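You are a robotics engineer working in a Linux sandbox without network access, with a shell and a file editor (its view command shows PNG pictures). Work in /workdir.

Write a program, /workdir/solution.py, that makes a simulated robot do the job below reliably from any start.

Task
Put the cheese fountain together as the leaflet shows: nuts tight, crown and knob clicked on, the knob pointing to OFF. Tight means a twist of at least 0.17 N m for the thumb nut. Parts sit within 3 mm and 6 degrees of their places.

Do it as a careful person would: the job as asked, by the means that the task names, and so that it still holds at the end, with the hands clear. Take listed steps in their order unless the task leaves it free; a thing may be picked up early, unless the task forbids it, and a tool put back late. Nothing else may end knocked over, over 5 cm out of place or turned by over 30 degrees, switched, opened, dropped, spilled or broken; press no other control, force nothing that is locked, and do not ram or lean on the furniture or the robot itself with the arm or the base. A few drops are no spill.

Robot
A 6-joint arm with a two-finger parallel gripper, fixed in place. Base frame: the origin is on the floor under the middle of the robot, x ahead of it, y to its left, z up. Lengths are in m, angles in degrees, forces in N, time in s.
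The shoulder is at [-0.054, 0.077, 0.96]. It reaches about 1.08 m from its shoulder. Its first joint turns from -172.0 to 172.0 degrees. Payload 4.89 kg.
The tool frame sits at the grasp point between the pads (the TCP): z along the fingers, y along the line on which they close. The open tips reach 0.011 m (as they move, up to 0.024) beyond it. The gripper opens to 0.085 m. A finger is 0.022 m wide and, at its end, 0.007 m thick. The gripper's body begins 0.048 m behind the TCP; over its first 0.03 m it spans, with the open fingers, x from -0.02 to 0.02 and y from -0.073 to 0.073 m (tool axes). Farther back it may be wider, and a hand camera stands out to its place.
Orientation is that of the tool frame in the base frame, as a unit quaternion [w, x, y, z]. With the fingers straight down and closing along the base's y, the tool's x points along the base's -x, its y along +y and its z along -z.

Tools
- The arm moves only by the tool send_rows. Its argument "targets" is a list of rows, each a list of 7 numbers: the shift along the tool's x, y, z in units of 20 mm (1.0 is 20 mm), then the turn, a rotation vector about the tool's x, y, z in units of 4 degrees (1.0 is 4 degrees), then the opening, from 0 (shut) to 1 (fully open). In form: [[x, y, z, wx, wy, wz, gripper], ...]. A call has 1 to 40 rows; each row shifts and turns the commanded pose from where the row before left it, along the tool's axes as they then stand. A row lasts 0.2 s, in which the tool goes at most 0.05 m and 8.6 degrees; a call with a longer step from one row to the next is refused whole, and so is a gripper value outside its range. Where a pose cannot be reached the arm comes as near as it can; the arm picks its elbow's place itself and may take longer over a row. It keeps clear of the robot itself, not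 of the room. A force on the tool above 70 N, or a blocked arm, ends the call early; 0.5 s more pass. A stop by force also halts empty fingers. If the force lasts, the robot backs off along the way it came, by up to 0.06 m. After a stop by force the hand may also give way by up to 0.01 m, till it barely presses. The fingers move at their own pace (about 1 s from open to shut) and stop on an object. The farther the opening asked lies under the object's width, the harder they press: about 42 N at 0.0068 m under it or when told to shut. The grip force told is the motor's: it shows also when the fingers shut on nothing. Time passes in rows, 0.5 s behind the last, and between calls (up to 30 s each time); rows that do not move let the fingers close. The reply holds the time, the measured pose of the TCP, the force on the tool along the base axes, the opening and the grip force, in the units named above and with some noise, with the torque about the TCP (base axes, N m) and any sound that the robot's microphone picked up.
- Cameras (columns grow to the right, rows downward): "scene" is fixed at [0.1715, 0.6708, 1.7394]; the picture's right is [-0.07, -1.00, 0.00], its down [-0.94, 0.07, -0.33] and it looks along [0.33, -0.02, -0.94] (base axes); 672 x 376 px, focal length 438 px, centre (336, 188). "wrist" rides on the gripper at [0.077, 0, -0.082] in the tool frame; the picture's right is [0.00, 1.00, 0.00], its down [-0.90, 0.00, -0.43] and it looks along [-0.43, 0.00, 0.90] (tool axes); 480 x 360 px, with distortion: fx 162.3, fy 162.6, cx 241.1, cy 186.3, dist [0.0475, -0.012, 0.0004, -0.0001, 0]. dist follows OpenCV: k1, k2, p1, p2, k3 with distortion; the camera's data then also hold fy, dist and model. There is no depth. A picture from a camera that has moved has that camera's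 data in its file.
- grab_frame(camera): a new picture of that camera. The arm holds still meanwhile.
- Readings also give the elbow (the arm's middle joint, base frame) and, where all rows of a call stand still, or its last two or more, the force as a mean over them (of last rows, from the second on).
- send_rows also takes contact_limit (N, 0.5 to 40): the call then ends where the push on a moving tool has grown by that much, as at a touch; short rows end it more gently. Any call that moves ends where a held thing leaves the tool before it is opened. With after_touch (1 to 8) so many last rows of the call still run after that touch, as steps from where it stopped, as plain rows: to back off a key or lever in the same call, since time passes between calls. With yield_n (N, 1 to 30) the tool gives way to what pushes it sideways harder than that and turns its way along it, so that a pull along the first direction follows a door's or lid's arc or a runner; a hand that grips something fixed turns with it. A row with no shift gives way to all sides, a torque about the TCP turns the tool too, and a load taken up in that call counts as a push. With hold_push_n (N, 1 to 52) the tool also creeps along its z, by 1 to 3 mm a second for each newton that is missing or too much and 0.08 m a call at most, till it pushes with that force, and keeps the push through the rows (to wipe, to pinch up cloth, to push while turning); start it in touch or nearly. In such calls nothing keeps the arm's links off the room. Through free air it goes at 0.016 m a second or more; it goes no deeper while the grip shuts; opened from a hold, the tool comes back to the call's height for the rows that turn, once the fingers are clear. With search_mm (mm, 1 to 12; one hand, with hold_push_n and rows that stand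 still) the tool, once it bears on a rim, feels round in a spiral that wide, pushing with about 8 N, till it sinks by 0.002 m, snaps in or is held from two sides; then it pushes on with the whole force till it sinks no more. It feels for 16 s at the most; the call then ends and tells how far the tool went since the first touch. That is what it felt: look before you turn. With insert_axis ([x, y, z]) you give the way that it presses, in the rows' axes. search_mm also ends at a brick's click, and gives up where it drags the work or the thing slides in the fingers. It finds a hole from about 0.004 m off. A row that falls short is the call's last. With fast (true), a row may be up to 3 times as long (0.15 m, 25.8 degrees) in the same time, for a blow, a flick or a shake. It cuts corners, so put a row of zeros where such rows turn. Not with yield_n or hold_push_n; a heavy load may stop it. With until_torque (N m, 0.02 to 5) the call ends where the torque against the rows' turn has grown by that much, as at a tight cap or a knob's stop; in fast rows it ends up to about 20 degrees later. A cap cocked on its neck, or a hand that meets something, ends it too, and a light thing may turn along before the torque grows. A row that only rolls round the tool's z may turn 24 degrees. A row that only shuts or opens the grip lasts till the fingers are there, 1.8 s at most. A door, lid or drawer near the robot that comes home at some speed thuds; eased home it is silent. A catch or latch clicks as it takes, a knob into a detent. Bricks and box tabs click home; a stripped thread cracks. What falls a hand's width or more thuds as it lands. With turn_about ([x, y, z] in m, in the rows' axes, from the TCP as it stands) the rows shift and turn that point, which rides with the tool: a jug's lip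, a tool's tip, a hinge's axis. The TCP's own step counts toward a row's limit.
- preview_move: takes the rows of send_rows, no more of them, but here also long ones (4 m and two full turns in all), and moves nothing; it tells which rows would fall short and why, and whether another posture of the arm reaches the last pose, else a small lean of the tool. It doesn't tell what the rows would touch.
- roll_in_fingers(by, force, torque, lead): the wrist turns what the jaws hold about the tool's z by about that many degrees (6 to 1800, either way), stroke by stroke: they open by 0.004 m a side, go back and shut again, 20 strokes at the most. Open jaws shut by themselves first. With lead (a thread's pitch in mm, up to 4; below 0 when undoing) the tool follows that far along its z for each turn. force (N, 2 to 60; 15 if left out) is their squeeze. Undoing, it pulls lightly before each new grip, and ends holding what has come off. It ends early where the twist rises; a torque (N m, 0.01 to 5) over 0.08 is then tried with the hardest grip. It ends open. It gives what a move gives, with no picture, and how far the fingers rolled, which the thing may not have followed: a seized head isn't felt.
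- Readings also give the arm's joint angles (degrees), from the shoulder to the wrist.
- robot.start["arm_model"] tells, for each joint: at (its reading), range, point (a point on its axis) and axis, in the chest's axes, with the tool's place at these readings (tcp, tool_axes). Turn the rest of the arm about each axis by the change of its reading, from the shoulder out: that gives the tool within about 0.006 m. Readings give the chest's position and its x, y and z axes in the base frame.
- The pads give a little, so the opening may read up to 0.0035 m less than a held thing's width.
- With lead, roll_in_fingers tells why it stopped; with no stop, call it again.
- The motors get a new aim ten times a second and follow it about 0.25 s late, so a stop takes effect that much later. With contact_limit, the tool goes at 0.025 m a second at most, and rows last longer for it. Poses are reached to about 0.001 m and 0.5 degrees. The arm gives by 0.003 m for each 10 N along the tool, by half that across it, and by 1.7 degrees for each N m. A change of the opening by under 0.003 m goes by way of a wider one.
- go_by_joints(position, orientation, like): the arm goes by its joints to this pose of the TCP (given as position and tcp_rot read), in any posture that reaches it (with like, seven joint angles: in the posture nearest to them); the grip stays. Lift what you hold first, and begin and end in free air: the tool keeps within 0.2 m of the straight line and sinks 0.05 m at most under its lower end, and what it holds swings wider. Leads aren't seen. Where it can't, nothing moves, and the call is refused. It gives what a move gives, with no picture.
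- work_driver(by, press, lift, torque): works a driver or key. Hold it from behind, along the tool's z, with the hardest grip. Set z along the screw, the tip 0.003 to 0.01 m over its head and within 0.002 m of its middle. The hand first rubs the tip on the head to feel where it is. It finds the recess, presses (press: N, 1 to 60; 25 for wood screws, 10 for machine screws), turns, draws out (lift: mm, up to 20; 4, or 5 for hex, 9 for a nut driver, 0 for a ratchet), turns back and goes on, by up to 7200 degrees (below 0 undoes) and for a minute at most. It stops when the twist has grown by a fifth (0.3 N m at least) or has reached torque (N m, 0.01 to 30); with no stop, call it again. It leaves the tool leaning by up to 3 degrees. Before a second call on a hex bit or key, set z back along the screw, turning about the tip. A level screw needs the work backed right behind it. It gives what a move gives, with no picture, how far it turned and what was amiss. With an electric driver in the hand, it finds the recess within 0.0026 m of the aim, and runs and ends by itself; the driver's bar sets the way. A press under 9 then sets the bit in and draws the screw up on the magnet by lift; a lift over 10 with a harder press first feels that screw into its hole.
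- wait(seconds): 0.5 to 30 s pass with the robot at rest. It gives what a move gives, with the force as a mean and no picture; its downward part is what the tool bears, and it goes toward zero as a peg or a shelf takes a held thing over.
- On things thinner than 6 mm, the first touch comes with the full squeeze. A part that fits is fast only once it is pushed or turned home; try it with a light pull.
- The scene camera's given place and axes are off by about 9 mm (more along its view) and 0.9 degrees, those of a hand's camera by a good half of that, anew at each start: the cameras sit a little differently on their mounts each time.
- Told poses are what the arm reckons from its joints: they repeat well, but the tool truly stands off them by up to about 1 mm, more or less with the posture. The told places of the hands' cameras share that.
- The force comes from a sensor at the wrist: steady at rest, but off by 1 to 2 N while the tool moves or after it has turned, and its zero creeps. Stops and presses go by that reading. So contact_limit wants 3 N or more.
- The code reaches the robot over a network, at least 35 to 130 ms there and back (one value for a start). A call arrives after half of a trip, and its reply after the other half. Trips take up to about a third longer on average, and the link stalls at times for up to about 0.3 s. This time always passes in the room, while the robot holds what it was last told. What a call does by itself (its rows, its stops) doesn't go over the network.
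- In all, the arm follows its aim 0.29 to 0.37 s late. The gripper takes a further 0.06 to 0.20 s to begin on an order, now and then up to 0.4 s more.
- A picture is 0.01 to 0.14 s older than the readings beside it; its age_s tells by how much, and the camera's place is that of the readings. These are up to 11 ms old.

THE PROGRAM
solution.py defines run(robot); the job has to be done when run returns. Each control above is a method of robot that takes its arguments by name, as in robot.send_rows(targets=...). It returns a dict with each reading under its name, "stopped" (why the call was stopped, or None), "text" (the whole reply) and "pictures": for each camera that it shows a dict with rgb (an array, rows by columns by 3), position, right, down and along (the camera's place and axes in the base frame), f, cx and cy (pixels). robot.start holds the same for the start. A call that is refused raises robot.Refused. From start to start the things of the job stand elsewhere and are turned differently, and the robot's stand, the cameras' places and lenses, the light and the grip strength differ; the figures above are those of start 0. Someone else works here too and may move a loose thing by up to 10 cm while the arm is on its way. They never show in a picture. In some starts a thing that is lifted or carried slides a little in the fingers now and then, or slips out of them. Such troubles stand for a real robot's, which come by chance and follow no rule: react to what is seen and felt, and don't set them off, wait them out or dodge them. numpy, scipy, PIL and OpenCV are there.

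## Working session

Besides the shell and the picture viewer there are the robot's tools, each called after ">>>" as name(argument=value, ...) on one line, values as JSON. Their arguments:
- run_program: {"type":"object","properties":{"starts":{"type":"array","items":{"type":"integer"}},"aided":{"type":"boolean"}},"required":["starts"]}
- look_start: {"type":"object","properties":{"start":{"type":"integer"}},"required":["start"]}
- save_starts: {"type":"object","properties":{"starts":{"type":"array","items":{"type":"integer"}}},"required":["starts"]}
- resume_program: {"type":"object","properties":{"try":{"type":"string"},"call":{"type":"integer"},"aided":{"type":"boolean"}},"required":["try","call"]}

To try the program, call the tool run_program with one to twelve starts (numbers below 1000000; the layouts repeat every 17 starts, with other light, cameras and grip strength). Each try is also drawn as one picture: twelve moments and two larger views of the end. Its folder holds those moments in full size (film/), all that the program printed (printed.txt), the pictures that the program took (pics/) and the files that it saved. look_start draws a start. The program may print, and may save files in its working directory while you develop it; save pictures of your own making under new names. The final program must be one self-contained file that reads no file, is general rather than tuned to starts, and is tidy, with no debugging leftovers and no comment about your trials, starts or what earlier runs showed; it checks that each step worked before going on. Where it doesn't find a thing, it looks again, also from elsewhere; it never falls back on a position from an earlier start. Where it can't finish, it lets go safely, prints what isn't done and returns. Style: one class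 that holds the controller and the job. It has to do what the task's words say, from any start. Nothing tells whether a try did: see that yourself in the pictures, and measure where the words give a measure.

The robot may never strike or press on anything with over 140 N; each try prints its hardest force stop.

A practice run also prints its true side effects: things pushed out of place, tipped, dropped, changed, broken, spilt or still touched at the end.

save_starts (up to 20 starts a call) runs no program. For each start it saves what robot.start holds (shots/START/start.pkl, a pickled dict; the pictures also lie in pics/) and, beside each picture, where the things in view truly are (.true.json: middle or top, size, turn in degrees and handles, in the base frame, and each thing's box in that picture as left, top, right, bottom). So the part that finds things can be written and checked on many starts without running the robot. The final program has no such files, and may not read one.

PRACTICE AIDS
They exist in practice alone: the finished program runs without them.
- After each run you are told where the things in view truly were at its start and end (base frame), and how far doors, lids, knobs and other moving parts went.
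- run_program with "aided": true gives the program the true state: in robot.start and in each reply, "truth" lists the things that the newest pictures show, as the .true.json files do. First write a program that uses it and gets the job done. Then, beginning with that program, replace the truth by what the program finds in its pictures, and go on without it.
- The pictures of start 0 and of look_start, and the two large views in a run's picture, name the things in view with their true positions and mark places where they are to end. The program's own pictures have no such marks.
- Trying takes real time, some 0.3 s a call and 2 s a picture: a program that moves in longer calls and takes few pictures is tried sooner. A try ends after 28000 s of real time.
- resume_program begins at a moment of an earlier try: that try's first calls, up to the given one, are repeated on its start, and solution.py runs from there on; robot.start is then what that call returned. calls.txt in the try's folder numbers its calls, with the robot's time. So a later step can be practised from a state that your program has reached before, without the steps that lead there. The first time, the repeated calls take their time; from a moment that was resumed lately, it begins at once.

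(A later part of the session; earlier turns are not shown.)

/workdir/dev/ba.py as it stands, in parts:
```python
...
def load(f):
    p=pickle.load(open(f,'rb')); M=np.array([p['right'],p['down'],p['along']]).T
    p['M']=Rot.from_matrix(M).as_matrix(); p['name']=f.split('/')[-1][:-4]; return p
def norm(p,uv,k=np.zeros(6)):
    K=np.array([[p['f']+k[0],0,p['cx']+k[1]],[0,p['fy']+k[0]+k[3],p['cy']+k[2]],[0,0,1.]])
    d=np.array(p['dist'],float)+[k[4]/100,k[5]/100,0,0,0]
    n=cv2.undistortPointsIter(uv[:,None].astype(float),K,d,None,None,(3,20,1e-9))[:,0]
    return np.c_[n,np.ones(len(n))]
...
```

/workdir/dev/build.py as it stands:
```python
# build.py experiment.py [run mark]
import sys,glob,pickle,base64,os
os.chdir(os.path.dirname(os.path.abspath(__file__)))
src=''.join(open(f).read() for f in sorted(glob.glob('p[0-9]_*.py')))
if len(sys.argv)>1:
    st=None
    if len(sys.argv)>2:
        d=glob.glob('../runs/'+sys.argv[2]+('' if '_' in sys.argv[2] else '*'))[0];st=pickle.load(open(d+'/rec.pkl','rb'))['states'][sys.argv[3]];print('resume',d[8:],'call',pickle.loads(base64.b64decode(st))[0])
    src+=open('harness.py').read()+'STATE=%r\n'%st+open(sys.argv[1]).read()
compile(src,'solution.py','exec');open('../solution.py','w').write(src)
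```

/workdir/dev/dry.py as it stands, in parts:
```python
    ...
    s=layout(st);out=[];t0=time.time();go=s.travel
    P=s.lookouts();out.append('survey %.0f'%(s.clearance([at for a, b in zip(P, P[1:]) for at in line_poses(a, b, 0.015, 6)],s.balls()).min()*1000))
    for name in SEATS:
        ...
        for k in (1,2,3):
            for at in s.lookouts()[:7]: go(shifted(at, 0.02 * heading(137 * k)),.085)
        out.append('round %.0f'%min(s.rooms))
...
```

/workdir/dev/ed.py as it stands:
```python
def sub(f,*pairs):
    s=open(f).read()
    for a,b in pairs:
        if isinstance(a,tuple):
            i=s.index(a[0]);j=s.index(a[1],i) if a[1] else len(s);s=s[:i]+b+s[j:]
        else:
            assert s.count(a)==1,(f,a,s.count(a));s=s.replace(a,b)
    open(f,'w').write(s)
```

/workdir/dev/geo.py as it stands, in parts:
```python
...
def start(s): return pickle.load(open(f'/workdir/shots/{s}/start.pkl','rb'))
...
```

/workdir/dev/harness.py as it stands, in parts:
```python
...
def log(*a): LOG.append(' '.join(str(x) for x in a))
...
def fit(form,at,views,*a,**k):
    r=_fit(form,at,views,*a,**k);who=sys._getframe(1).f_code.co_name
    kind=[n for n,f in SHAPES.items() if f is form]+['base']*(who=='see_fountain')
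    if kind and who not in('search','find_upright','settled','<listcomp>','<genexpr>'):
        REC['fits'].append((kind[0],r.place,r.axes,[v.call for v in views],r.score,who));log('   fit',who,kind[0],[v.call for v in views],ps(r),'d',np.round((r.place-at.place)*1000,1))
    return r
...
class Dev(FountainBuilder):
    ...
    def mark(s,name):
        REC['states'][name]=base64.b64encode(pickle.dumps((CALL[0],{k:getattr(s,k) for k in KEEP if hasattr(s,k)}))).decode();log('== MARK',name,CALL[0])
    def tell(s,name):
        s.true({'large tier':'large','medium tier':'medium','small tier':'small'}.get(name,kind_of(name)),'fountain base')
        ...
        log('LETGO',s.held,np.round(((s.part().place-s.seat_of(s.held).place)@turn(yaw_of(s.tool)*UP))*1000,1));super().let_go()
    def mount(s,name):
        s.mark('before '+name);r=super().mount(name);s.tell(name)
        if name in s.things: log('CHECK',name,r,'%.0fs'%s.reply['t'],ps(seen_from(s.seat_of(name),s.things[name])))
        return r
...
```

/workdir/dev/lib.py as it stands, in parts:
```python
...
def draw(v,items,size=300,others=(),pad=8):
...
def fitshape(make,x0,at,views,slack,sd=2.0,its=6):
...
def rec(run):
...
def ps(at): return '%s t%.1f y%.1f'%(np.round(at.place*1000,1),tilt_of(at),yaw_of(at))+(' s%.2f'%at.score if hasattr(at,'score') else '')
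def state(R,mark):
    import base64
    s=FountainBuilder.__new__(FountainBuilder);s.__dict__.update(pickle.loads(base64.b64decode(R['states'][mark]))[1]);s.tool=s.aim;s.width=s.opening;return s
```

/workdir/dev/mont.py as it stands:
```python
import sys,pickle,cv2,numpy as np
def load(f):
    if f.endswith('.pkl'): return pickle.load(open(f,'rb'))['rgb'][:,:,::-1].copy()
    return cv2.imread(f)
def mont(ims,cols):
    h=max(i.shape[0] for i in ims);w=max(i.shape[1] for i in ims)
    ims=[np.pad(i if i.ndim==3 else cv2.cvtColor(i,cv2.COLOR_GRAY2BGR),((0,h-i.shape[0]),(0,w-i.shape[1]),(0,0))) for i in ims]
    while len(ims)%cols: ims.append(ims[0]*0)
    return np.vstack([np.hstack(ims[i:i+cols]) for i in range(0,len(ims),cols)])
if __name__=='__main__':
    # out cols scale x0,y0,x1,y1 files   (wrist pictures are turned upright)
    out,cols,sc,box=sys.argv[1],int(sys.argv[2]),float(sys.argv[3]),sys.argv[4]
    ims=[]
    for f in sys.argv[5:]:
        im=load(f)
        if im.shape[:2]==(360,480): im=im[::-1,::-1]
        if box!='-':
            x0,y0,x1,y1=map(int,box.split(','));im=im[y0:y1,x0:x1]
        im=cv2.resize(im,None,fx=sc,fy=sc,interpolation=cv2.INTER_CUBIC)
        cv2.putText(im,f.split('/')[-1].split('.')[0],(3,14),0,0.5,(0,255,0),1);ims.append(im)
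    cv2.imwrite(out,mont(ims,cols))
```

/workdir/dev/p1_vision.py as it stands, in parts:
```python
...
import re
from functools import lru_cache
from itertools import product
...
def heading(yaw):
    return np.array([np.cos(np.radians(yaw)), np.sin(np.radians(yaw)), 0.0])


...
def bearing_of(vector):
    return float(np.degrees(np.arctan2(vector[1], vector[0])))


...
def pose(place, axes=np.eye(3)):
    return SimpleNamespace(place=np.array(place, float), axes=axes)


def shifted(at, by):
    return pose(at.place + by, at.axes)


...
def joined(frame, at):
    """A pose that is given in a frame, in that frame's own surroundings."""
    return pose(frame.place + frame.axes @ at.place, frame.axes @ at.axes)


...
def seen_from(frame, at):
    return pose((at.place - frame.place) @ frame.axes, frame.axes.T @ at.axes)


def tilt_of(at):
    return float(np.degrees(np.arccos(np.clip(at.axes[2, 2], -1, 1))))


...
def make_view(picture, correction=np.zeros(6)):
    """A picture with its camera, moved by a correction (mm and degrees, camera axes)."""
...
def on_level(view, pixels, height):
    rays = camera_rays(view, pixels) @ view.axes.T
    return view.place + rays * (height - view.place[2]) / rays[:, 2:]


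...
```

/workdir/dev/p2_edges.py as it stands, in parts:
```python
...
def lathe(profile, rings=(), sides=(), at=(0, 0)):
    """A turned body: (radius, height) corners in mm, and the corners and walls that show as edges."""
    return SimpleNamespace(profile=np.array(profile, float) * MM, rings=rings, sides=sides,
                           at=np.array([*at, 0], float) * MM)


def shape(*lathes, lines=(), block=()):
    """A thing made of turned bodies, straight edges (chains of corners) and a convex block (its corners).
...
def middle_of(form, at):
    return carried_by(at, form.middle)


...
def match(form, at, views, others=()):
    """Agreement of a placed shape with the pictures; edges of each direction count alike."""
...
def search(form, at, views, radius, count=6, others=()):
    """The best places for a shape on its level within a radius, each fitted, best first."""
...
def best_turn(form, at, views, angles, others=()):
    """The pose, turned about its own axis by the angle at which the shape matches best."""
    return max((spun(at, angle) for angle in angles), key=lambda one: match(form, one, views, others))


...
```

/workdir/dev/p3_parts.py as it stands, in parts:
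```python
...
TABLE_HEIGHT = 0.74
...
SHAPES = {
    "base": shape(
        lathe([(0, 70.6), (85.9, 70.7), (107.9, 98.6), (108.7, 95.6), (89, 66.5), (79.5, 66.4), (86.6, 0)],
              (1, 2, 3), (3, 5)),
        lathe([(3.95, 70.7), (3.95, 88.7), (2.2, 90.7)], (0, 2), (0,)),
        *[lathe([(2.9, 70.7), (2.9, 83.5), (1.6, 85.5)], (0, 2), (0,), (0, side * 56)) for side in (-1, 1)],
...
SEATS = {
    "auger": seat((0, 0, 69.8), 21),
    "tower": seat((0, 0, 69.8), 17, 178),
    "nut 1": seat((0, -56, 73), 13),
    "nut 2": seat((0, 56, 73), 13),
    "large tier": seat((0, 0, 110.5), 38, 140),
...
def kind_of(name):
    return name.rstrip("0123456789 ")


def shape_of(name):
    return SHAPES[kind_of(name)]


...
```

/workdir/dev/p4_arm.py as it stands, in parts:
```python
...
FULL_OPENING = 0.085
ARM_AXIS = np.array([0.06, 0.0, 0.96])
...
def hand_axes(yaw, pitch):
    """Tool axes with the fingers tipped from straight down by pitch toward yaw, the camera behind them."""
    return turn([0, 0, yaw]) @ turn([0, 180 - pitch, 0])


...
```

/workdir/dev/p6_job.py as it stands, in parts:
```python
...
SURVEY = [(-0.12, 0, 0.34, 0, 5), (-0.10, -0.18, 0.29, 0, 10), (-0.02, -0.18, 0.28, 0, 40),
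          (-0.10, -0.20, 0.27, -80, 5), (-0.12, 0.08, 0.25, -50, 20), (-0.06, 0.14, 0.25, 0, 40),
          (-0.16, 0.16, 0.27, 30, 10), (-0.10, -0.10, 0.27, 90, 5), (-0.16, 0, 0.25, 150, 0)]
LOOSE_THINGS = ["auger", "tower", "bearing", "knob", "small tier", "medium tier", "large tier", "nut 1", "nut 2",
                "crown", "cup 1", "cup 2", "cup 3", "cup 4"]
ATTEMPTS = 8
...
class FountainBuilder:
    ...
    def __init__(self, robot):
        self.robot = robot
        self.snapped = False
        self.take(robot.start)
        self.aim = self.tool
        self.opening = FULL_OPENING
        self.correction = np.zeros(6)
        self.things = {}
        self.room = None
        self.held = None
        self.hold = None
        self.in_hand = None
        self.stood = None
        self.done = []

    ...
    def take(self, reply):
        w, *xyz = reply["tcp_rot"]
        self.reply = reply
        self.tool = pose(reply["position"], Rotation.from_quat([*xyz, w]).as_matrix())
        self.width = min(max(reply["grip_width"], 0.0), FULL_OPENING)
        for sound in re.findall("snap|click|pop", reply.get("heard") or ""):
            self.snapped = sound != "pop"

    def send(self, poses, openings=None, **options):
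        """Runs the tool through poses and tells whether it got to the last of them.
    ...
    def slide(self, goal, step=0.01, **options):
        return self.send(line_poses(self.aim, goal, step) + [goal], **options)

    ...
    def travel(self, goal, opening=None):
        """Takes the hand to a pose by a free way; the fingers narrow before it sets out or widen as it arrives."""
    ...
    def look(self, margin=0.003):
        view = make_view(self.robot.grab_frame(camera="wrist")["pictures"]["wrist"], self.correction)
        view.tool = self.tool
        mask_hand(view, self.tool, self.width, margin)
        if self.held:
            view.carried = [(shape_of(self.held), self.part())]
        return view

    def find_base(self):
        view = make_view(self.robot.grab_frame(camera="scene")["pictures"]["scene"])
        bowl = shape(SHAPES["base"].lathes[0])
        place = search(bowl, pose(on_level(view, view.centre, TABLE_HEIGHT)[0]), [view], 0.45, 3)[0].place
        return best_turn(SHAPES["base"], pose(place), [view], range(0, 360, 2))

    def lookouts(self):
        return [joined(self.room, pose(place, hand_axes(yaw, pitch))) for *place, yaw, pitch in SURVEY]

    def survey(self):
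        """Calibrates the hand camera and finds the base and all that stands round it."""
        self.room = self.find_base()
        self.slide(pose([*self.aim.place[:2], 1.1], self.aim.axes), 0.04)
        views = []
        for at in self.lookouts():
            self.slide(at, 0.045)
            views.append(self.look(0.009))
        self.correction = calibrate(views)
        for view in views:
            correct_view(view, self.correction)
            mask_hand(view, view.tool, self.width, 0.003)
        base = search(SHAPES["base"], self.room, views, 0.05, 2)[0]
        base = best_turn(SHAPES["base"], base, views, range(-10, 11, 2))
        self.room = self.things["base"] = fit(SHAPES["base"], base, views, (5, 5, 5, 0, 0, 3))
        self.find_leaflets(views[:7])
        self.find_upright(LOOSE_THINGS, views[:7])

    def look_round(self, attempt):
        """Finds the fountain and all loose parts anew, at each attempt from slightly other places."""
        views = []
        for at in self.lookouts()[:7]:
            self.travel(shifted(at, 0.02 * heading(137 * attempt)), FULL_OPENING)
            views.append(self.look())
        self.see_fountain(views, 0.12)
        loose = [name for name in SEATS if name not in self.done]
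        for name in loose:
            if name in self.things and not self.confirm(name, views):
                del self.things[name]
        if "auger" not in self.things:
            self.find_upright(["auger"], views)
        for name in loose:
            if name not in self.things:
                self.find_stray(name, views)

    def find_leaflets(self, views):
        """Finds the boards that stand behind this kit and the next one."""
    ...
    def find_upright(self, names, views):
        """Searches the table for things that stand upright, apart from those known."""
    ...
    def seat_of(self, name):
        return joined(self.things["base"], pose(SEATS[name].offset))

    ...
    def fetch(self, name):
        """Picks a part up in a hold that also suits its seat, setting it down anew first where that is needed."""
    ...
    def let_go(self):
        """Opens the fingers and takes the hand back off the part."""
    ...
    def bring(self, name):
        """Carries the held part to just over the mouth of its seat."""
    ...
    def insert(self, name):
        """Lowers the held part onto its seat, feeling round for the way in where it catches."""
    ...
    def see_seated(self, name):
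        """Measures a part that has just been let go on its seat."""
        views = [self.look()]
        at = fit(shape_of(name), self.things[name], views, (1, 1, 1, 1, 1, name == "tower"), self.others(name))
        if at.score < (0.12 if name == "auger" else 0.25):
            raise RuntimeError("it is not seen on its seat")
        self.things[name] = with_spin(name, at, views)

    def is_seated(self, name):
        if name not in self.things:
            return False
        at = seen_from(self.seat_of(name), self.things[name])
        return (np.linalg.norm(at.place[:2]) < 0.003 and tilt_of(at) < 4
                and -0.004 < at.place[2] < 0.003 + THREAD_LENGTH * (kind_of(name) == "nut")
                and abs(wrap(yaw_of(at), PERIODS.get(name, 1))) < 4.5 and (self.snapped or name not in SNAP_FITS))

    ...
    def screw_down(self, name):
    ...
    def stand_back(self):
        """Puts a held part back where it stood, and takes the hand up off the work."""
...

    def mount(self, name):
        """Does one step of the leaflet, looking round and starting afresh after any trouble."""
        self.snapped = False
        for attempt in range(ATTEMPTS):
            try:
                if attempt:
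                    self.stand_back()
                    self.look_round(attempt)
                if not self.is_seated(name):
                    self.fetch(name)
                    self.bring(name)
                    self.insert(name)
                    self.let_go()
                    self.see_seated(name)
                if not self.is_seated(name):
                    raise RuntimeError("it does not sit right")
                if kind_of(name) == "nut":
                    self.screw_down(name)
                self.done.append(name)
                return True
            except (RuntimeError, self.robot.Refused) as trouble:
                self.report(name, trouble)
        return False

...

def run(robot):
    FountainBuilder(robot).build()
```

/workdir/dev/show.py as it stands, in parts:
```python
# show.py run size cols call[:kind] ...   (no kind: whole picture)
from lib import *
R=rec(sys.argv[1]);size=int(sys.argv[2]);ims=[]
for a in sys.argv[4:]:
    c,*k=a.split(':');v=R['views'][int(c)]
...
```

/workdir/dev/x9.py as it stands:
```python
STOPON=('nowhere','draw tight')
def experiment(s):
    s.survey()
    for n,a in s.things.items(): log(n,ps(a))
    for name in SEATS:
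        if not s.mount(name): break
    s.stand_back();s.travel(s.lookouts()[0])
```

```bash
cd /workdir/dev && for r in 017 018; do W=130 ./S $r 'ERROR' 2>/dev/null; done | grep -v 'draw tight' | head -60; W=130 ./S 018 'CHECK knob' 2>/dev/null | grep CHECK; python3 - <<'EOF'
import pickle
p=pickle.load(open('/workdir/shots/0/start.pkl','rb'));print(list(p))
import numpy as np
for k in range(17): print(k,pickle.load(open(f'/workdir/shots/{k}/start.pkl','rb'))['position'],end='; ')
EOF
```

```text
-- 017_start10
ERROR bearing the bearing is not where it was
-- 017_start4
ERROR nut 1 it slipped out of the fingers
ERROR nut 1 it slipped out of the fingers
ERROR nut 1 the nut 1 is nowhere to be seen
ERROR medium tier the hand met something near the medium tier
-- 017_start5
ERROR small tier it slipped out of the fingers
ERROR small tier the small tier is nowhere to be seen
ERROR small tier the small tier is nowhere to be seen
ERROR knob the knob does not go onto its seat
-- 018_start11
-- 018_start12
ERROR medium tier it slipped out of the fingers
-- 018_start13
-- 018_start17
-- 018_start18
-- 018_start2
-- 018_start20
ERROR nut 1 it is not seen on its stud
ERROR nut 1 it is not seen on its stud
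ERROR nut 1 it is not seen on its stud
ERROR nut 1 it is not seen on its stud
ERROR nut 1 it is not seen on its stud
-- 018_start25
ERROR auger the auger is not seen on its seat
ERROR auger the auger is nowhere to be seen
-- 018_start32
ERROR small tier it slipped out of the fingers
-- 018_start6
-- 018_start7
ERROR tower the tower does not go onto its seat
ERROR nut 2 the nut 2 is not where it was
ERROR nut 2 the nut 2 is not where it was
ERROR nut 2 the nut 2 is not where it was
ERROR nut 2 the nut 2 is not where it was
ERROR nut 2 the nut 2 is not where it was
-- 018_start9
CHECK knob True 1094s [-0.9 -0.4 1.6] t[-0.4 0.1] y-0.5
CHECK knob True 1041s [-0. 0.2 0.4] t[-0.4 0.] y0.3
CHECK knob True 1161s [-0.7 -0.1 0.6] t[-0.3 -0.] y-1.2
CHECK knob True 1264s [0.5 0.1 0.1] t[-0.2 -0.3] y0.7
['stopped', 'text', 't', 'position', 'tcp_rot', 'force', 'wrist_torque', 'grip_width', 'grasp_force', 'joint angles', 'elbow', 'chest position', 'chest axes', 'pictures', 'arm_model']
0 [0.1894, 0.4308, 1.0444]; 1 [-0.045, 0.4314, 1.0375]; 2 [0.1752, 0.4997, 1.0554]; 3 [-0.0139, 0.5243, 1.0619]; 4 [0.2093, 0.5297, 1.0825]; 5 [0.0429, 0.5669, 1.0838]; 6 [0.4755, 0.3997, 1.1151]; 7 [0.1828, 0.5497, 1.116]; 8 [0.541, 0.1823, 1.0395]; 9 [0.3857, 0.2594, 1.0785]; 10 [0.1952, 0.5293, 1.012]; 11 [0.5726, 0.0992, 1.042]; 12 [0.3029, 0.5057, 1.0752]; 13 [0.524, 0.3405, 1.0338]; 14 [-0.074, 0.5146, 1.0625]; 15 [0.3566, 0.2584, 1.086]; 16 [0.4234, 0.2663, 1.1014]; 
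```

```bash
cd /workdir/dev && export OMP_NUM_THREADS=1 && python3 - <<'EOF'
from ed import sub
sub('p6_job.py',
('''        self.aim = self.tool
        self.opening = FULL''','''        self.aim = self.home = self.tool
        self.opening = FULL'''),
('''        self.width = min(max(reply["grip_width"], 0.0), FULL_OPENING)
''','''        self.width = min(max(reply["grip_width"], 0.0), FULL_OPENING)
        self.listen(reply)

    def listen(self, reply):
'''),
('''        view = make_view(self.robot.grab_frame(camera="wrist")["pictures"]["wrist"], self.correction)
''','''        reply = self.robot.grab_frame(camera="wrist")
        self.listen(reply)
        view = make_view(reply["pictures"]["wrist"], self.correction)
'''),
(('    def find_base(self):','    def lookouts'),'''    def find_base(self):
        view = make_view(self.robot.grab_frame(camera="scene")["pictures"]["scene"])
        bowl = shape(SHAPES["base"].lathes[0])
        found = search(bowl, pose(on_level(view, view.centre, TABLE_HEIGHT)[0]), [view], 0.45, 3)[0]
        if found.score < 0.25:
            raise RuntimeError("it is nowhere to be seen")
        return best_turn(SHAPES["base"], found, [view], range(0, 360, 2))

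'''),
(('    def survey(self):','        self.correction = calibrate'),'''    def glide(self, goal):
        """Moves straight to a pose high over the table."""
        if not self.slide(goal, 0.045):
            raise RuntimeError(f"the hand was stopped on its way ({self.reply['stopped']})")

    def survey(self, attempt):
        """Calibrates the hand camera and finds the base and all that stands round it."""
        self.things, self.correction, views = {}, np.zeros(6), []
        inward = -0.05 * (attempt % 3) * heading(bearing_of(self.home.place - ARM_AXIS))
        self.glide(pose([*(self.home.place + inward)[:2], 1.1], self.home.axes))
        self.room = self.find_base()
        for at in self.lookouts(attempt):
            self.glide(at)
            views.append(self.look(0.009))
'''),
('''    def lookouts(self):
        return [joined(self.room, pose(place, hand_axes(yaw, pitch))) for *place, yaw, pitch in SURVEY]
''','''    def lookouts(self, attempt):
        """Poses from which the hand camera overlooks the table, slightly other ones at each attempt."""
        aside = 0.02 * heading(137 * attempt) * (attempt > 0)
        return [joined(self.room, pose(place + aside, hand_axes(yaw, pitch))) for *place, yaw, pitch in SURVEY]
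'''),
('''        self.room = self.things["base"] = fit(SHAPES["base"], base, views, (5, 5, 5, 0, 0, 3))
        self.find_leaflets(views[:7])
        self.find_upright(LOOSE_THINGS, views[:7])
''','''        base = fit(SHAPES["base"], base, views, (5, 5, 5, 0, 0, 3))
        if base.score < 0.3:
            raise RuntimeError("it is not seen clearly")
        self.room = self.things["base"] = base
        self.find_leaflets(views[:7])
        self.find_upright(LOOSE_THINGS, views[:7])
        if not all(name in self.things for name in SEATS):
            self.look_round(ATTEMPTS)
'''),
('''        """Finds the fountain and all loose parts anew, at each attempt from slightly other places."""
        views = []
        for at in self.lookouts()[:7]:
            self.travel(shifted(at, 0.02 * heading(137 * attempt)), FULL_OPENING)
''','''        """Finds the fountain and all loose parts anew."""
        views = []
        for at in self.lookouts(attempt)[:7]:
            self.travel(at, FULL_OPENING)
'''),
(('    def mount(self, name):','def run(robot)'),'''    def mount(self, name, attempt):
        """Does one step of the leaflet; after any trouble it looks round first."""
        if attempt:
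            self.stand_back()
            self.look_round(attempt)
        if not self.is_seated(name):
            self.fetch(name)
            self.bring(name)
            self.insert(name)
            self.let_go()
            self.see_seated(name)
        if not self.is_seated(name):
            raise RuntimeError("it does not sit right")
        if kind_of(name) == "nut":
            self.screw_down(name)
        self.done.append(name)
        self.snapped = False

    def leave(self, attempt):
        """Takes the empty hand clear of everything."""
        self.stand_back()
        if self.things:
            self.travel(self.lookouts(attempt)[0], FULL_OPENING)

    def persist(self, name, step):
        """Tries a step until it works, and tells whether it did."""
        for attempt in range(ATTEMPTS):
            try:
                step(attempt)
                return True
            except (RuntimeError, ValueError, self.robot.Refused) as trouble:
                self.report(name, trouble)
        return False

    def report(self, name, trouble):
        print(f"{name}: {trouble}")

    def build(self):
        if self.persist("base", self.survey):
            for name in SEATS:
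                if not self.persist(name, partial(self.mount, name)):
                    break
        self.persist("hand", self.leave)
        missing = [name for name in SEATS if name not in self.done]
        print("Not done: " + ", ".join(missing) if missing else "The fountain is together.")


'''))
sub('p1_vision.py',('import lru_cache','import lru_cache, partial'))
sub('harness.py',(('    def mount(s,name):','def run(robot)'),'''    def persist(s,name,step):
        s.mark('before '+name);r=super().persist(name,step)
        if name=='base':
            for n,a in s.things.items(): log('THING',n,ps(a))
        if name in SEATS:
            s.tell(name)
            if name in s.things: log('CHECK',name,r,'%.0fs'%s.reply['t'],ps(seen_from(s.seat_of(name),s.things[name])))
        return r
    def do(s,*names): return all(s.persist(n,partial(s.mount,n)) for n in names)
    def find_stray(s,name,views):
        super().find_stray(name,views);log('STRAY',name,name in s.things and (ps(s.things[name]),round(tilt_of(s.things[name])),np.round(middle_of(shape_of(name),s.things[name])*1000)));s.tell(name)
    def plan_righting(s,name):
        s.mark('right%d'%CALL[0]);one,goal=super().plan_righting(name);at=s.things[name]
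        log('RIGHT',name,'tilt %.0f w%.0f p%.0f>%.0f t%.0f'%(tilt_of(at),one.width*1000,180-tilt_of(joined(at,one)),180-tilt_of(joined(goal,one)),tilt_of(goal)));return one,goal
_looks_right=looks_right
def looks_right(kind,at,views):
    r=_looks_right(kind,at,views)
    if len(views)<4: log('LOOKS',kind,r,[v.call for v in views],ps(at),round(tilt_of(at)));REC['fits'].append((kind,at.place,at.axes,[v.call for v in views],at.score,'looks'))
    return r
'''))
sub('dry.py',('P=s.lookouts();','P=s.lookouts(0);'),('for at in s.lookouts()[:7]: go(shifted(at, 0.02 * heading(137 * k)),.085)','for at in s.lookouts(k)[:7]: go(at,.085)'))
open('x9.py','w').write('''def experiment(s):
    s.build()
''')
from lib import *
for k in range(17):
    view=make_view(pickle.load(open(f'/workdir/shots/{k}/start.pkl','rb'))['pictures']['scene'])
    f=search(shape(SHAPES["base"].lathes[0]), pose(on_level(view, view.centre, TABLE_HEIGHT)[0]), [view], 0.45, 8)
    print(k,[(round(a.score,2),int(1000*np.linalg.norm(a.place-f[0].place))) for a in f[:1]+[a for a in f if np.linalg.norm(a.place-f[0].place)>.03][:1]],end=' ')
EOF
python3 names.py; python3 build.py x9.py
```

```text
0 [(np.float64(0.61), 0)] 1 [(np.float64(0.57), 0)] 2 [(np.float64(0.53), 0)] 3 [(np.float64(0.52), 0), (np.float64(0.27), 481)] 4 [(np.float64(0.5), 0), (np.float64(0.3), 31)] 5 [(np.float64(0.53), 0)] 6 [(np.float64(0.55), 0)] 7 [(np.float64(0.53), 0), (np.float64(0.23), 492)] 8 [(np.float64(0.55), 0)] 9 [(np.float64(0.58), 0), (np.float64(0.33), 455)] 10 [(np.float64(0.53), 0)] 11 [(np.float64(0.53), 0), (np.float64(0.28), 37)] 12 [(np.float64(0.57), 0)] 13 [(np.float64(0.56), 0)] 14 [(np.float64(0.62), 0)] 15 [(np.float64(0.61), 0), (np.float64(0.29), 31)] 16 [(np.float64(0.49), 0), (np.float64(0.28), 31)] unused {'run'}
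undefined attrs set() unused methods {'build', '__init__'}
```

```bash
cd /workdir/dev && sed -i 's/if found.score < 0.25:/if found.score < 0.3:/' p6_job.py && python3 build.py x9.py
```

```text
(no output)
```

>>> run_program(starts=[7,20,25,4,5,10], aided=true)

```text
start 7: the program ran to its end; ended at 1369 s after 623 calls; force stops 0; side effects: none; picture: runs/019_start7/film.png
truly, at the start (base frame, m): fountain base middle [0.465, 0.741, 0.789], turned -45.0 degrees; auger middle [0.681, 0.573, 0.839], turned -39.0 degrees; fountain tower middle [0.769, 0.694, 0.824], turned 69.0 degrees; large fountain tier middle [0.359, 0.948, 0.758], turned 59.0 degrees; medium fountain tier middle [0.217, 0.818, 0.756], turned -50.0 degrees; small fountain tier middle [0.276, 0.714, 0.755], turned -45.0 degrees; auger bearing middle [0.448, 0.506, 0.757], turned 3.0 degrees; thumb nut middle [0.603, 0.655, 0.751], turned -79.0 degrees; thumb nut middle [0.6, 0.539, 0.751], turned 69.0 degrees; fountain crown middle [0.536, 0.566, 0.753], turned 137.0 degrees; heat knob middle [0.381, 0.568, 0.749], turned -125.0 degrees
truly, at the end (base frame, m): fountain base middle [0.46, 0.737, 0.789], turned -39.0 degrees; fountain tower middle [0.475, 0.757, 0.894], turned 141.0 degrees; large fountain tier middle [0.475, 0.757, 0.869], turned 93.0 degrees; medium fountain tier middle [0.475, 0.757, 0.908], turned -64.0 degrees; small fountain tier middle [0.475, 0.756, 0.944], turned -53.0 degrees; auger bearing middle [0.476, 0.757, 0.99], turned 13.0 degrees; fountain crown middle [0.475, 0.757, 0.981], turned 153.0 degrees; heat knob middle [0.395, 0.57, 0.749], turned -113.0 degrees; fountain leaflet middle [0.629, 0.959, 0.873], turned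 -44.0 degrees; auger rest middle [0.681, 0.573, 0.754], turned -39.0 degrees
truly, parts that move: mini oven timer dial turns from 0 (shut) to 270 (open) degrees: 0 at the start, 0 to 0 on the way, 0 at the end; mini oven temperature dial turns from 0 (shut) to 270 (open) degrees: 0 at the start, 0 to 0 on the way, 0 at the end
nut 2 it is not where it was
knob the hand has no room at its seat
knob it is not where it was
knob it is not where it was
knob it is not where it was
knob the fingers missed it
knob the fingers missed it
knob the fingers missed it
knob the fingers missed it
Not done: knob

start 20: the program ran to its end; ended at 1074 s after 448 calls; force stops 0; side effects: none; picture: runs/019_start20/film.png
truly, at the start (base frame, m): fountain base middle [0.465, 0.741, 0.789], turned -45.0 degrees; auger middle [0.648, 0.67, 0.839], turned -71.0 degrees; fountain tower middle [0.784, 0.756, 0.824], turned -145.0 degrees; large fountain tier middle [0.369, 0.939, 0.758], turned -45.0 degrees; medium fountain tier middle [0.224, 0.852, 0.756], turned -66.0 degrees; small fountain tier middle [0.285, 0.701, 0.755], turned -46.0 degrees; auger bearing middle [0.476, 0.523, 0.757], turned 81.0 degrees; thumb nut middle [0.622, 0.498, 0.751], turned 57.0 degrees; thumb nut middle [0.335, 0.582, 0.751], turned -83.0 degrees; fountain crown middle [0.59, 0.6, 0.753], turned -48.0 degrees; heat knob middle [0.556, 0.489, 0.749], turned 14.0 degrees; tasting spoon middle [0.704, 0.308, 0.793], turned -45.0 degrees; hot dip cup middle [0.6, 0.38, 0.774], turned 5.0 degrees; tasting spoon middle [0.731, 0.281, 0.793], turned -45.0 degrees; tasting spoon middle [0.757, 0.254, 0.793], turned -45.0 degrees; tasting spoon middle [0.784, 0.227, 0.793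], turned -45.0 degrees
truly, at the end (base frame, m): fountain base middle [0.459, 0.736, 0.789], turned -37.0 degrees; fountain tower middle [0.474, 0.757, 0.894], turned 143.0 degrees; large fountain tier middle [0.474, 0.757, 0.869], turned -28.0 degrees; medium fountain tier middle [0.474, 0.757, 0.909], turned -84.0 degrees; small fountain tier middle [0.474, 0.757, 0.944], turned -61.0 degrees; auger bearing middle [0.474, 0.757, 0.99], turned 84.0 degrees; fountain crown middle [0.474, 0.757, 0.981], turned -37.0 degrees; heat knob middle [0.394, 0.651, 0.789], turned -36.0 degrees; auger rest middle [0.648, 0.67, 0.754], turned -71.0 degrees; fountain leaflet middle [0.608, 0.959, 0.873], turned -46.0 degrees
truly, parts that move: mini oven timer dial turns from 0 (shut) to 270 (open) degrees: 0 at the start, 0 to 0 on the way, 0 at the end; mini oven temperature dial turns from 0 (shut) to 270 (open) degrees: 0 at the start, 0 to 0 on the way, 0 at the end
small tier it is not where it was
The fountain is together.

start 25: the program ran to its end; ended at 1286 s after 601 calls; force stops 0; side effects: none; picture: runs/019_start25/film.png
truly, at the start (base frame, m): fountain base middle [0.571, 0.705, 0.789], turned -45.0 degrees; auger middle [0.726, 0.521, 0.839], turned -45.0 degrees; fountain tower middle [0.843, 0.648, 0.824], turned -119.0 degrees; large fountain tier middle [0.487, 0.904, 0.758], turned -142.0 degrees; medium fountain tier middle [0.317, 0.811, 0.756], turned 65.0 degrees; small fountain tier middle [0.388, 0.663, 0.755], turned -38.0 degrees; auger bearing middle [0.541, 0.48, 0.757], turned 173.0 degrees; thumb nut middle [0.431, 0.598, 0.751], turned -139.0 degrees; thumb nut middle [0.466, 0.533, 0.751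], turned 62.0 degrees; fountain crown middle [0.702, 0.603, 0.753], turned -47.0 degrees; heat knob middle [0.607, 0.468, 0.749], turned -137.0 degrees; hot dip cup middle [0.706, 0.345, 0.774], turned 5.0 degrees; tasting spoon middle [0.81, 0.272, 0.793], turned -45.0 degrees; tasting spoon middle [0.837, 0.245, 0.793], turned -45.0 degrees; tasting spoon middle [0.863, 0.218, 0.793], turned -45.0 degrees; tasting spoon middle [0.89, 0.192, 0.793], turned -45.0 degrees
truly, at the end (base frame, m): fountain base middle [0.567, 0.702, 0.789], turned -41.0 degrees; fountain tower middle [0.583, 0.722, 0.894], turned -41.0 degrees; large fountain tier middle [0.582, 0.722, 0.869], turned -116.0 degrees; medium fountain tier middle [0.582, 0.722, 0.908], turned 50.0 degrees; small fountain tier middle [0.583, 0.721, 0.944], turned -41.0 degrees; auger bearing middle [0.583, 0.722, 0.99], turned -167.0 degrees; fountain crown middle [0.583, 0.722, 0.981], turned -63.0 degrees; heat knob middle [0.611, 0.466, 0.749], turned -127.0 degrees; auger rest middle [0.726, 0.521, 0.754], turned -45.0 degrees
truly, parts that move: mini oven timer dial turns from 0 (shut) to 270 (open) degrees: 0 at the start, 0 to 0 on the way, 0 at the end
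knob the hand has no room at its seat
knob the hand has no room at its seat
knob it is not where it was
knob it is not where it was
knob it is not where it was
knob it is not where it was
knob it is not where it was
knob it is not where it was
Not done: knob

start 4: the program ran to its end; ended at 1303 s after 620 calls; force stops 0; side effects: none; picture: runs/019_start4/film.png
truly, at the start (base frame, m): fountain base middle [0.465, 0.741, 0.789], turned -45.0 degrees; auger middle [0.557, 0.481, 0.839], turned -84.0 degrees; fountain tower middle [0.731, 0.685, 0.824], turned -51.0 degrees; large fountain tier middle [0.384, 0.944, 0.758], turned -52.0 degrees; medium fountain tier middle [0.228, 0.828, 0.756], turned -36.0 degrees; small fountain tier middle [0.28, 0.711, 0.755], turned -45.0 degrees; auger bearing middle [0.385, 0.577, 0.757], turned -98.0 degrees; thumb nut middle [0.257, 0.632, 0.751], turned -136.0 degrees; thumb nut middle [0.415, 0.513, 0.751], turned -67.0 degrees; fountain crown middle [0.637, 0.632, 0.753], turned -99.0 degrees; heat knob middle [0.325, 0.608, 0.749], turned -28.0 degrees
truly, at the end (base frame, m): fountain base middle [0.46, 0.737, 0.789], turned -39.0 degrees; fountain tower middle [0.474, 0.757, 0.894], turned -38.0 degrees; large fountain tier middle [0.474, 0.757, 0.869], turned -19.0 degrees; medium fountain tier middle [0.475, 0.757, 0.909], turned -51.0 degrees; small fountain tier middle [0.475, 0.757, 0.944], turned -46.0 degrees; auger bearing middle [0.475, 0.757, 0.99], turned -88.0 degrees; fountain crown middle [0.474, 0.757, 0.981], turned -79.0 degrees; heat knob middle [0.325, 0.602, 0.749], turned -30.0 degrees; auger rest middle [0.557, 0.481, 0.754], turned -84.0 degrees
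truly, parts that move: mini oven timer dial turns from 0 (shut) to 270 (open) degrees: 0 at the start, 0 to 0 on the way, 0 at the end
large tier it slipped out of the fingers
small tier it slipped out of the fingers
knob the hand has no room at its seat
knob it is not where it was
knob it is not where it was
knob it is not where it was
knob it is not where it was
knob it is not where it was
knob it is not where it was
knob the fingers missed it
Not done: knob

start 5: the program ran to its end; ended at 565 s after 200 calls; force stops 0; side effects: none; picture: runs/019_start5/film.png
truly, at the start (base frame, m): fountain base middle [0.43, 0.64, 0.789], turned -44.0 degrees; auger middle [0.641, 0.481, 0.839], turned -46.0 degrees; fountain tower middle [0.775, 0.631, 0.824], turned 70.0 degrees; large fountain tier middle [0.331, 0.835, 0.758], turned -45.0 degrees; medium fountain tier middle [0.135, 0.677, 0.756], turned 43.0 degrees; small fountain tier middle [0.245, 0.605, 0.755], turned -45.0 degrees; auger bearing middle [0.558, 0.411, 0.757], turned 126.0 degrees; thumb nut middle [0.364, 0.444, 0.751], turned -11.0 degrees; thumb nut middle [0.611, 0.578, 0.751], turned 146.0 degrees; fountain crown middle [0.522, 0.502, 0.753], turned -27.0 degrees; heat knob middle [0.472, 0.3, 0.749], turned -40.0 degrees; mini oven timer dial middle [-0.061, 0.899, 1.03], turned to 0.0 degrees (shut 0.0, open 270.0); mini oven temperature dial middle [-0.061, 0.899, 1.166], turned to 0.0 degrees (shut 0.0, open 270.0)
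truly, at the end (base frame, m): fountain base middle [0.43, 0.64, 0.789], turned -44.0 degrees; auger middle [0.447, 0.657, 0.9], turned -14.0 degrees; fountain tower middle [0.77, 0.61, 0.824], turned 74.0 degrees; large fountain tier middle [0.331, 0.835, 0.758], turned -45.0 degrees; medium fountain tier middle [0.135, 0.677, 0.756], turned 43.0 degrees; small fountain tier middle [0.245, 0.605, 0.755], turned -45.0 degrees; auger bearing middle [0.558, 0.411, 0.757], turned 126.0 degrees; thumb nut middle [0.364, 0.444, 0.751], turned -11.0 degrees; thumb nut middle [0.611, 0.578, 0.751], turned 146.0 degrees; fountain crown middle [0.522, 0.502, 0.753], turned -27.0 degrees; heat knob middle [0.472, 0.3, 0.749], turned -40.0 degrees; fountain leaflet middle [0.557, 0.874, 0.873], turned -45.0 degrees; auger rest middle [0.641, 0.481, 0.754], turned -46.0 degrees
truly, parts that move: mini oven timer dial turns from 0 (shut) to 270 (open) degrees: 0 at the start, 0 to 0 on the way, 0 at the end; mini oven temperature dial turns from 0 (shut) to 270 (open) degrees: 0 at the start, 0 to 0 on the way, 0 at the end
tower it slipped out of the fingers
tower it is nowhere to be seen
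tower it is nowhere to be seen
tower it is nowhere to be seen
tower it is nowhere to be seen
tower it is nowhere to be seen
tower it is nowhere to be seen
tower it is nowhere to be seen
Not done: tower, nut 1, nut 2, large tier, medium tier, small tier, crown, bearing, knob

start 10: the program ran to its end; ended at 1258 s after 601 calls; force stops 0; side effects: none; picture: runs/019_start10/film.png
truly, at the start (base frame, m): fountain base middle [0.488, 0.746, 0.789], turned -48.0 degrees; auger middle [0.671, 0.615, 0.839], turned -48.0 degrees; fountain tower middle [0.766, 0.714, 0.824], turned -148.0 degrees; large fountain tier middle [0.338, 0.903, 0.758], turned -44.0 degrees; medium fountain tier middle [0.185, 0.812, 0.756], turned -165.0 degrees; small fountain tier middle [0.26, 0.697, 0.755], turned -46.0 degrees; auger bearing middle [0.347, 0.601, 0.757], turned 82.0 degrees; thumb nut middle [0.619, 0.667, 0.751], turned -117.0 degrees; thumb nut middle [0.494, 0.495, 0.751], turned 140.0 degrees; fountain crown middle [0.562, 0.571, 0.753], turned 73.0 degrees; heat knob middle [0.533, 0.448, 0.749], turned 76.0 degrees
truly, at the end (base frame, m): fountain base middle [0.483, 0.742, 0.789], turned -44.0 degrees; fountain tower middle [0.499, 0.761, 0.894], turned -44.0 degrees; large fountain tier middle [0.499, 0.761, 0.869], turned -58.0 degrees; medium fountain tier middle [0.499, 0.76, 0.908], turned 169.0 degrees; small fountain tier middle [0.5, 0.76, 0.944], turned -60.0 degrees; auger bearing middle [0.5, 0.761, 0.99], turned 75.0 degrees; fountain crown middle [0.499, 0.761, 0.981], turned 83.0 degrees; heat knob middle [0.538, 0.445, 0.749], turned 71.0 degrees; auger rest middle [0.671, 0.615, 0.754], turned -48.0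 degrees; fountain leaflet middle [0.613, 1.003, 0.873], turned -42.0 degrees
truly, parts that move: mini oven timer dial turns from 0 (shut) to 270 (open) degrees: 0 at the start, 0 to 0 on the way, 0 at the end; mini oven temperature dial turns from 0 (shut) to 270 (open) degrees: 0 at the start, 0 to 0 on the way, 0 at the end
knob the hand has no room at its seat
knob it is not where it was
knob it is not where it was
knob it is not where it was
knob it is not where it was
knob it is not where it was
knob it is not where it was
knob it is not where it was
Not done: knob
```

```bash
cd /workdir/dev; W=170 ./L 019_start4 'MARK before knob' 'not where' | grep -v 'look_round' | head -70; tail -qn1 ../runs/019*/log.txt
```

```text
== MARK before knob 452
#453 1062s travel<pick 15 [323.7 604.1 808.9] F [-0.4,-0.9,-0.1] T [0.13,-0.08,-0.02] w41.1 g0 
 fit confirm knob [454] [324.7 606.5 741.2] t[-0. -0.] y62.0 s0.56 d [-0.6 -1. -0.]
 fit confirm knob [454] [324.7 606.5 741.2] t[-0. -0.] y62.0 s0.56 d [-0. -0. -0.]
#455 1064s slide<pick 8 {'cl': 4} [323.1 603.5 768.7] F [0.2,0.0,-0.6] T [0.02,0.01,-0.01] w41.1 g0 
 fit confirm knob [456] [324.9 606.6 741.] t[-0. -0.] y61.5 s0.50 d [0.2 0.1 -0.1]
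 fit confirm knob [454,456] [324.9 606.7 740.9] t[-0. -0.] y62.5 s0.57 d [0. 0.1 -0.1]
#457 1066s set_opening<pick 2 [323.1 603.4 768.8] F [0.03,0.3,-0.59] T [-0.03,-0.01,0.01] w29.6 g29 
#458 1068s slide<pick 7 [323.3 603.2 798.5] F [0.2,-0.1,-1.5] T [0.04,0.01,-0.01] w29.6 g29 
 fit see_held knob [459] [324.9 607.1 770.8] t[-0.3 -0.6] y62.5 s0.29 d [0.2 0.4 0.2]
SLID knob 459 [-2.6 -0.1 -3.2] [-0. -38.3 0.]
 TRUE fountain base [0.46,0.737,0.789] yaw -39.0 tilt 0 [0.74,0.838]
 TRUE heat knob [0.326,0.608,0.779] yaw -29.0 tilt 0 [0.77,0.788]
ERROR knob the hand has no room at its seat
 TRUE fountain base [0.46,0.737,0.789] yaw -39.0 tilt 0 [0.74,0.838]
 TRUE heat knob [0.326,0.608,0.779] yaw -29.0 tilt 0 [0.77,0.788]
== MARK error461 461
 fit see_held knob [462] [325.6 608.5 774.3] t[-13.3 -33.3] y63.8 s0.40 d [0.1 0.1 0.]
#463 1071s travel<put_down 9 [328. 616.8 793.1] F [-2.5,-3.6,-3.7] T [0.28,-0.29,0.03] w29.6 g29 
 fit see_held knob [464] [324.1 606.4 770.4] t[-0.2 -0.7] y62.4 s0.41 d [-0.1 -0.5 -0.2]
#465 1073s slide<put_down 6 {'cl': 5} [328.6 618.2 775.1] F [0.9,0.9,1.3] T [0.0,0.06,-0.02] w29.6 g28 row 6: CONTACT 
LETGO knob [-65.4 45.1 -29.]
#466 1074s set_opening<let_go 1 [328.6 618.2 775.1] F [0.51,0.81,0.41] T [-0.07,0.02,0.01] w41.6 g0 
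#467 1076s slide<let_go 8 [337.8 641.1 806.1] F [0.8,0.1,0.4] T [0.02,0.07,-0.07] w41.6 g0 
 fit see_fountain base [469,471,473,475,477,479,481] [474.2 755.9 741.3] t[-0. 0.] y51.5 s0.46 d [-0.2 -0.1 -0.]
 fit confirm knob [469,471,473,475,477,479,481] [317.9 602.7 752.3] t[-0.2 -0.3] y62.4 s0.45 d [-6.8 -4.9 -0.1]
#482 1100s set_opening<travel 1 [234.3 756.8 1011.1] F [2.59,2.89,2.69] T [-0.47,0.47,0.05] w41.1 g0 
#483 1103s travel<pick 9 [316.1 599. 821.1] F [2.0,4.0,2.5] T [-0.67,0.34,0.03] w41.1 g0 
 fit confirm knob [484] [320.8 601.8 752.3] t[-0.2 -0.3] y58.4 s0.15 d [2.9 -0.9 0.]
ERROR knob it is not where it was
MEM 245 CPU 126
MEM 232 CPU 123
MEM 251 CPU 130
MEM 256 CPU 166
MEM 253 CPU 642
MEM 247 CPU 146
```

```bash
cd /workdir/dev && W=170 ./L 019_start5 'MARK before tower' | grep -E '^(LOOKS|STRAY|ERROR| TRUE fountain tower)' | head -24
```

```text
ERROR tower it slipped out of the fingers
 TRUE fountain tower [0.77,0.61,0.824] yaw 74.0 tilt 0 [0.74,0.908]
LOOKS tower False [] [742.6 582.6 740.4] t[0. 0.] y0.0 s0.00 0
LOOKS tower False [] [742.7 582.6 740.3] t[0. 0.] y0.0 s0.00 0
LOOKS tower False [] [742.8 582.7 740.2] t[0. 0.] y0.0 s0.00 0
STRAY tower False
 TRUE fountain tower [0.77,0.61,0.824] yaw 74.0 tilt 0 [0.74,0.908]
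ERROR tower it is nowhere to be seen
 TRUE fountain tower [0.77,0.61,0.824] yaw 74.0 tilt 0 [0.74,0.908]
LOOKS tower False [] [742.3 582.5 740.5] t[0. 0.] y0.0 s0.00 0
LOOKS tower False [] [742.3 582.4 740.6] t[0. 0.] y0.0 s0.00 0
LOOKS tower False [85,87,89] [862.9 443.1 770.7] t[-41.4 -39.6] y-136.3 s0.20 91
STRAY tower False
 TRUE fountain tower [0.77,0.61,0.824] yaw 74.0 tilt 0 [0.74,0.908]
ERROR tower it is nowhere to be seen
 TRUE fountain tower [0.77,0.61,0.824] yaw 74.0 tilt 0 [0.74,0.908]
LOOKS tower False [] [742.5 582.4 740.5] t[0. 0.] y0.0 s0.00 0
LOOKS tower False [] [815.9 544.8 738.9] t[0. 0.] y0.0 s0.00 0
LOOKS tower False [109,111] [715.3 482.7 799.1] t[50.3 -23.4] y-131.1 s0.13 105
STRAY tower False
 TRUE fountain tower [0.77,0.61,0.824] yaw 74.0 tilt 0 [0.74,0.908]
ERROR tower it is nowhere to be seen
 TRUE fountain tower [0.77,0.61,0.824] yaw 74.0 tilt 0 [0.74,0.908]
LOOKS tower False [] [742.1 582.5 740.5] t[0. 0.] y0.0 s0.00 0
```

```bash
cd /workdir/dev && export OMP_NUM_THREADS=1; for r in 017 018 019; do W=130 ./S $r 'SLID' 2>/dev/null; done | tr '\n' ';' | sed 's/;--/\n--/g; s/SLID//g' | cut -c1-420; python3 show.py 019_start4 300 4 459:knob 462:knob 464:knob 456:knob
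```

```text
-- 017_start10
-- 017_start4
-- 017_start5; tower 45 [3.4 0.6 2.6] [1.3 -0.2 1.5]
-- 018_start11
-- 018_start12; medium tier 273 [2.4 0.3 -0.1] [-0. 2.3 0.]; knob 388 [0.3 0. -4.7] [0. -2.4 -0.]
-- 018_start13; tower 48 [2.7 -0. 1.7] [-2.3 -0.2 -2.3]
-- 018_start17
-- 018_start18
-- 018_start2
-- 018_start20; tower 62 [-33.8 -1.8 26.7] [-1. -17.2 -2.2]; tower 65 [-1.5 -0.3 0.7] [-0.2 -0.8 -0.4]
-- 018_start25; auger 29 [-14. -0.1 8.2] [-0. -7. -0.]
-- 018_start32
-- 018_start6; medium tier 335 [2.4 -0.3 2.7] [0.1 -0.9 -0.1]
-- 018_start7; tower 48 [-7.4 -1.5 6.8] [1.8 -4. 1.1]
-- 018_start9
-- 019_start10; knob 445 [-1.5 0. -3.5] [0. -34.6 0.]
-- 019_start20
-- 019_start25; knob 456 [-1.9 -0.2 -3.] [0. -38.5 0.]
-- 019_start4; large tier 325 [5. -0.1 1.8] [0.1 1.8 -0.1]; knob 459 [-2.6 -0.1 -3.2] [-0. -38.3 0.]
-- 019_start5; auger 28 [5.4 -0.5 9.6] [0.1 0.1 0.]
-- 019_start7; knob 441 [-0.8 -0.2 -4.3] [-0. -35.7 -0.];
```

View /workdir/v/a.png

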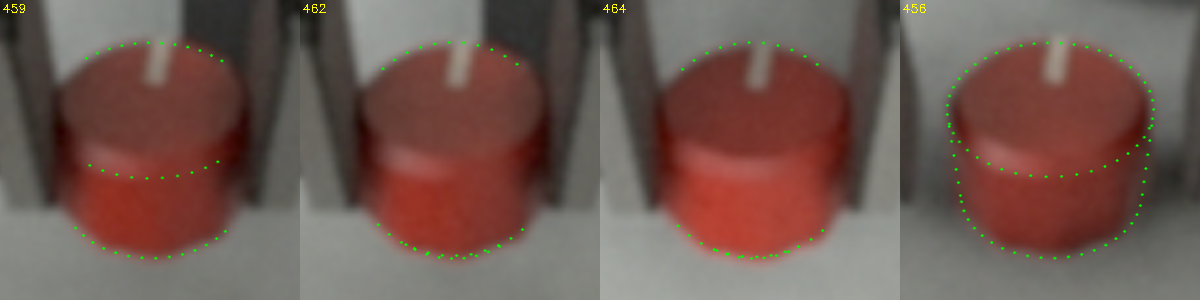

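```bash
cd /workdir/dev && export OMP_NUM_THREADS=1; cat > m21.py <<'EOF'
from lib import *
ims=[]
mk=lambda x: shape(lathe([(x[0],0),(x[1],x[2]),(x[3],x[4]),(0,x[4])],(0,2),(0,1)))
for run in ('019_start4','019_start7','019_start25','019_start10','019_start20'):
    R=rec(run);F=[f for f in R['fits'] if f[0]=='knob' and f[5]=='confirm' and len(f[3])==2][0]
    s=state(R,'before auger')
    calls=F[3]+[c for c in sorted(R['views']) if c<22][1:]
    views=[R['views'][c] for c in calls]
    x,at=fitshape(mk,[14.6,14.8,14.5,13,17.5],pose(F[1],F[2]),views+views[:2]*2,(2,2,0.1,0,0,0),sd=1)
    print(run,x,ps(at),'old %.2f'%match(SHAPES['knob'],pose(F[1],F[2]),views+views[:2]*2),np.round((at.place-F[1])*1000,1),s.room.place[2])
    ims+=[draw(v,[(mk(x),at)],200) for v in (views[0],views[1],views[3])]
cv2.imwrite('/workdir/v/a.png',mont(ims,6))
EOF
python3 m21.py
```

```text
019_start4 [14.16 14.55 14.53 14.64 16.06] [325.  607.1 740.9] t0.0 y62.5 s0.62 old 0.61 [0.1 0.4 0. ] 0.7413394073770976
019_start7 [14.19 14.45 14.47 14.78 16.73] [380.8 567.9 739.9] t0.0 y-35.5 s0.68 old 0.68 [-0.  0. -0.] 0.7401183415929149
019_start25 [13.95 14.26 14.4  14.68 16.39] [606.4 467.2 741.2] t0.0 y-45.5 s0.66 old 0.66 [ 0.2  0.1 -0.1] 0.7417479627229561
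019_start10 [14.51 14.7  14.65 13.18 17.73] [532.9 448.4 740.7] t0.0 y-195.5 s0.56 old 0.55 [-0.6  0.7  0.2] 0.7406955065715453
019_start20 [14.57 14.85 14.5  14.87 16.36] [556.3 489.  741.2] t0.0 y-256.0 s0.69 old 0.68 [-0.   0.2  0.2] 0.7409350271096196
```

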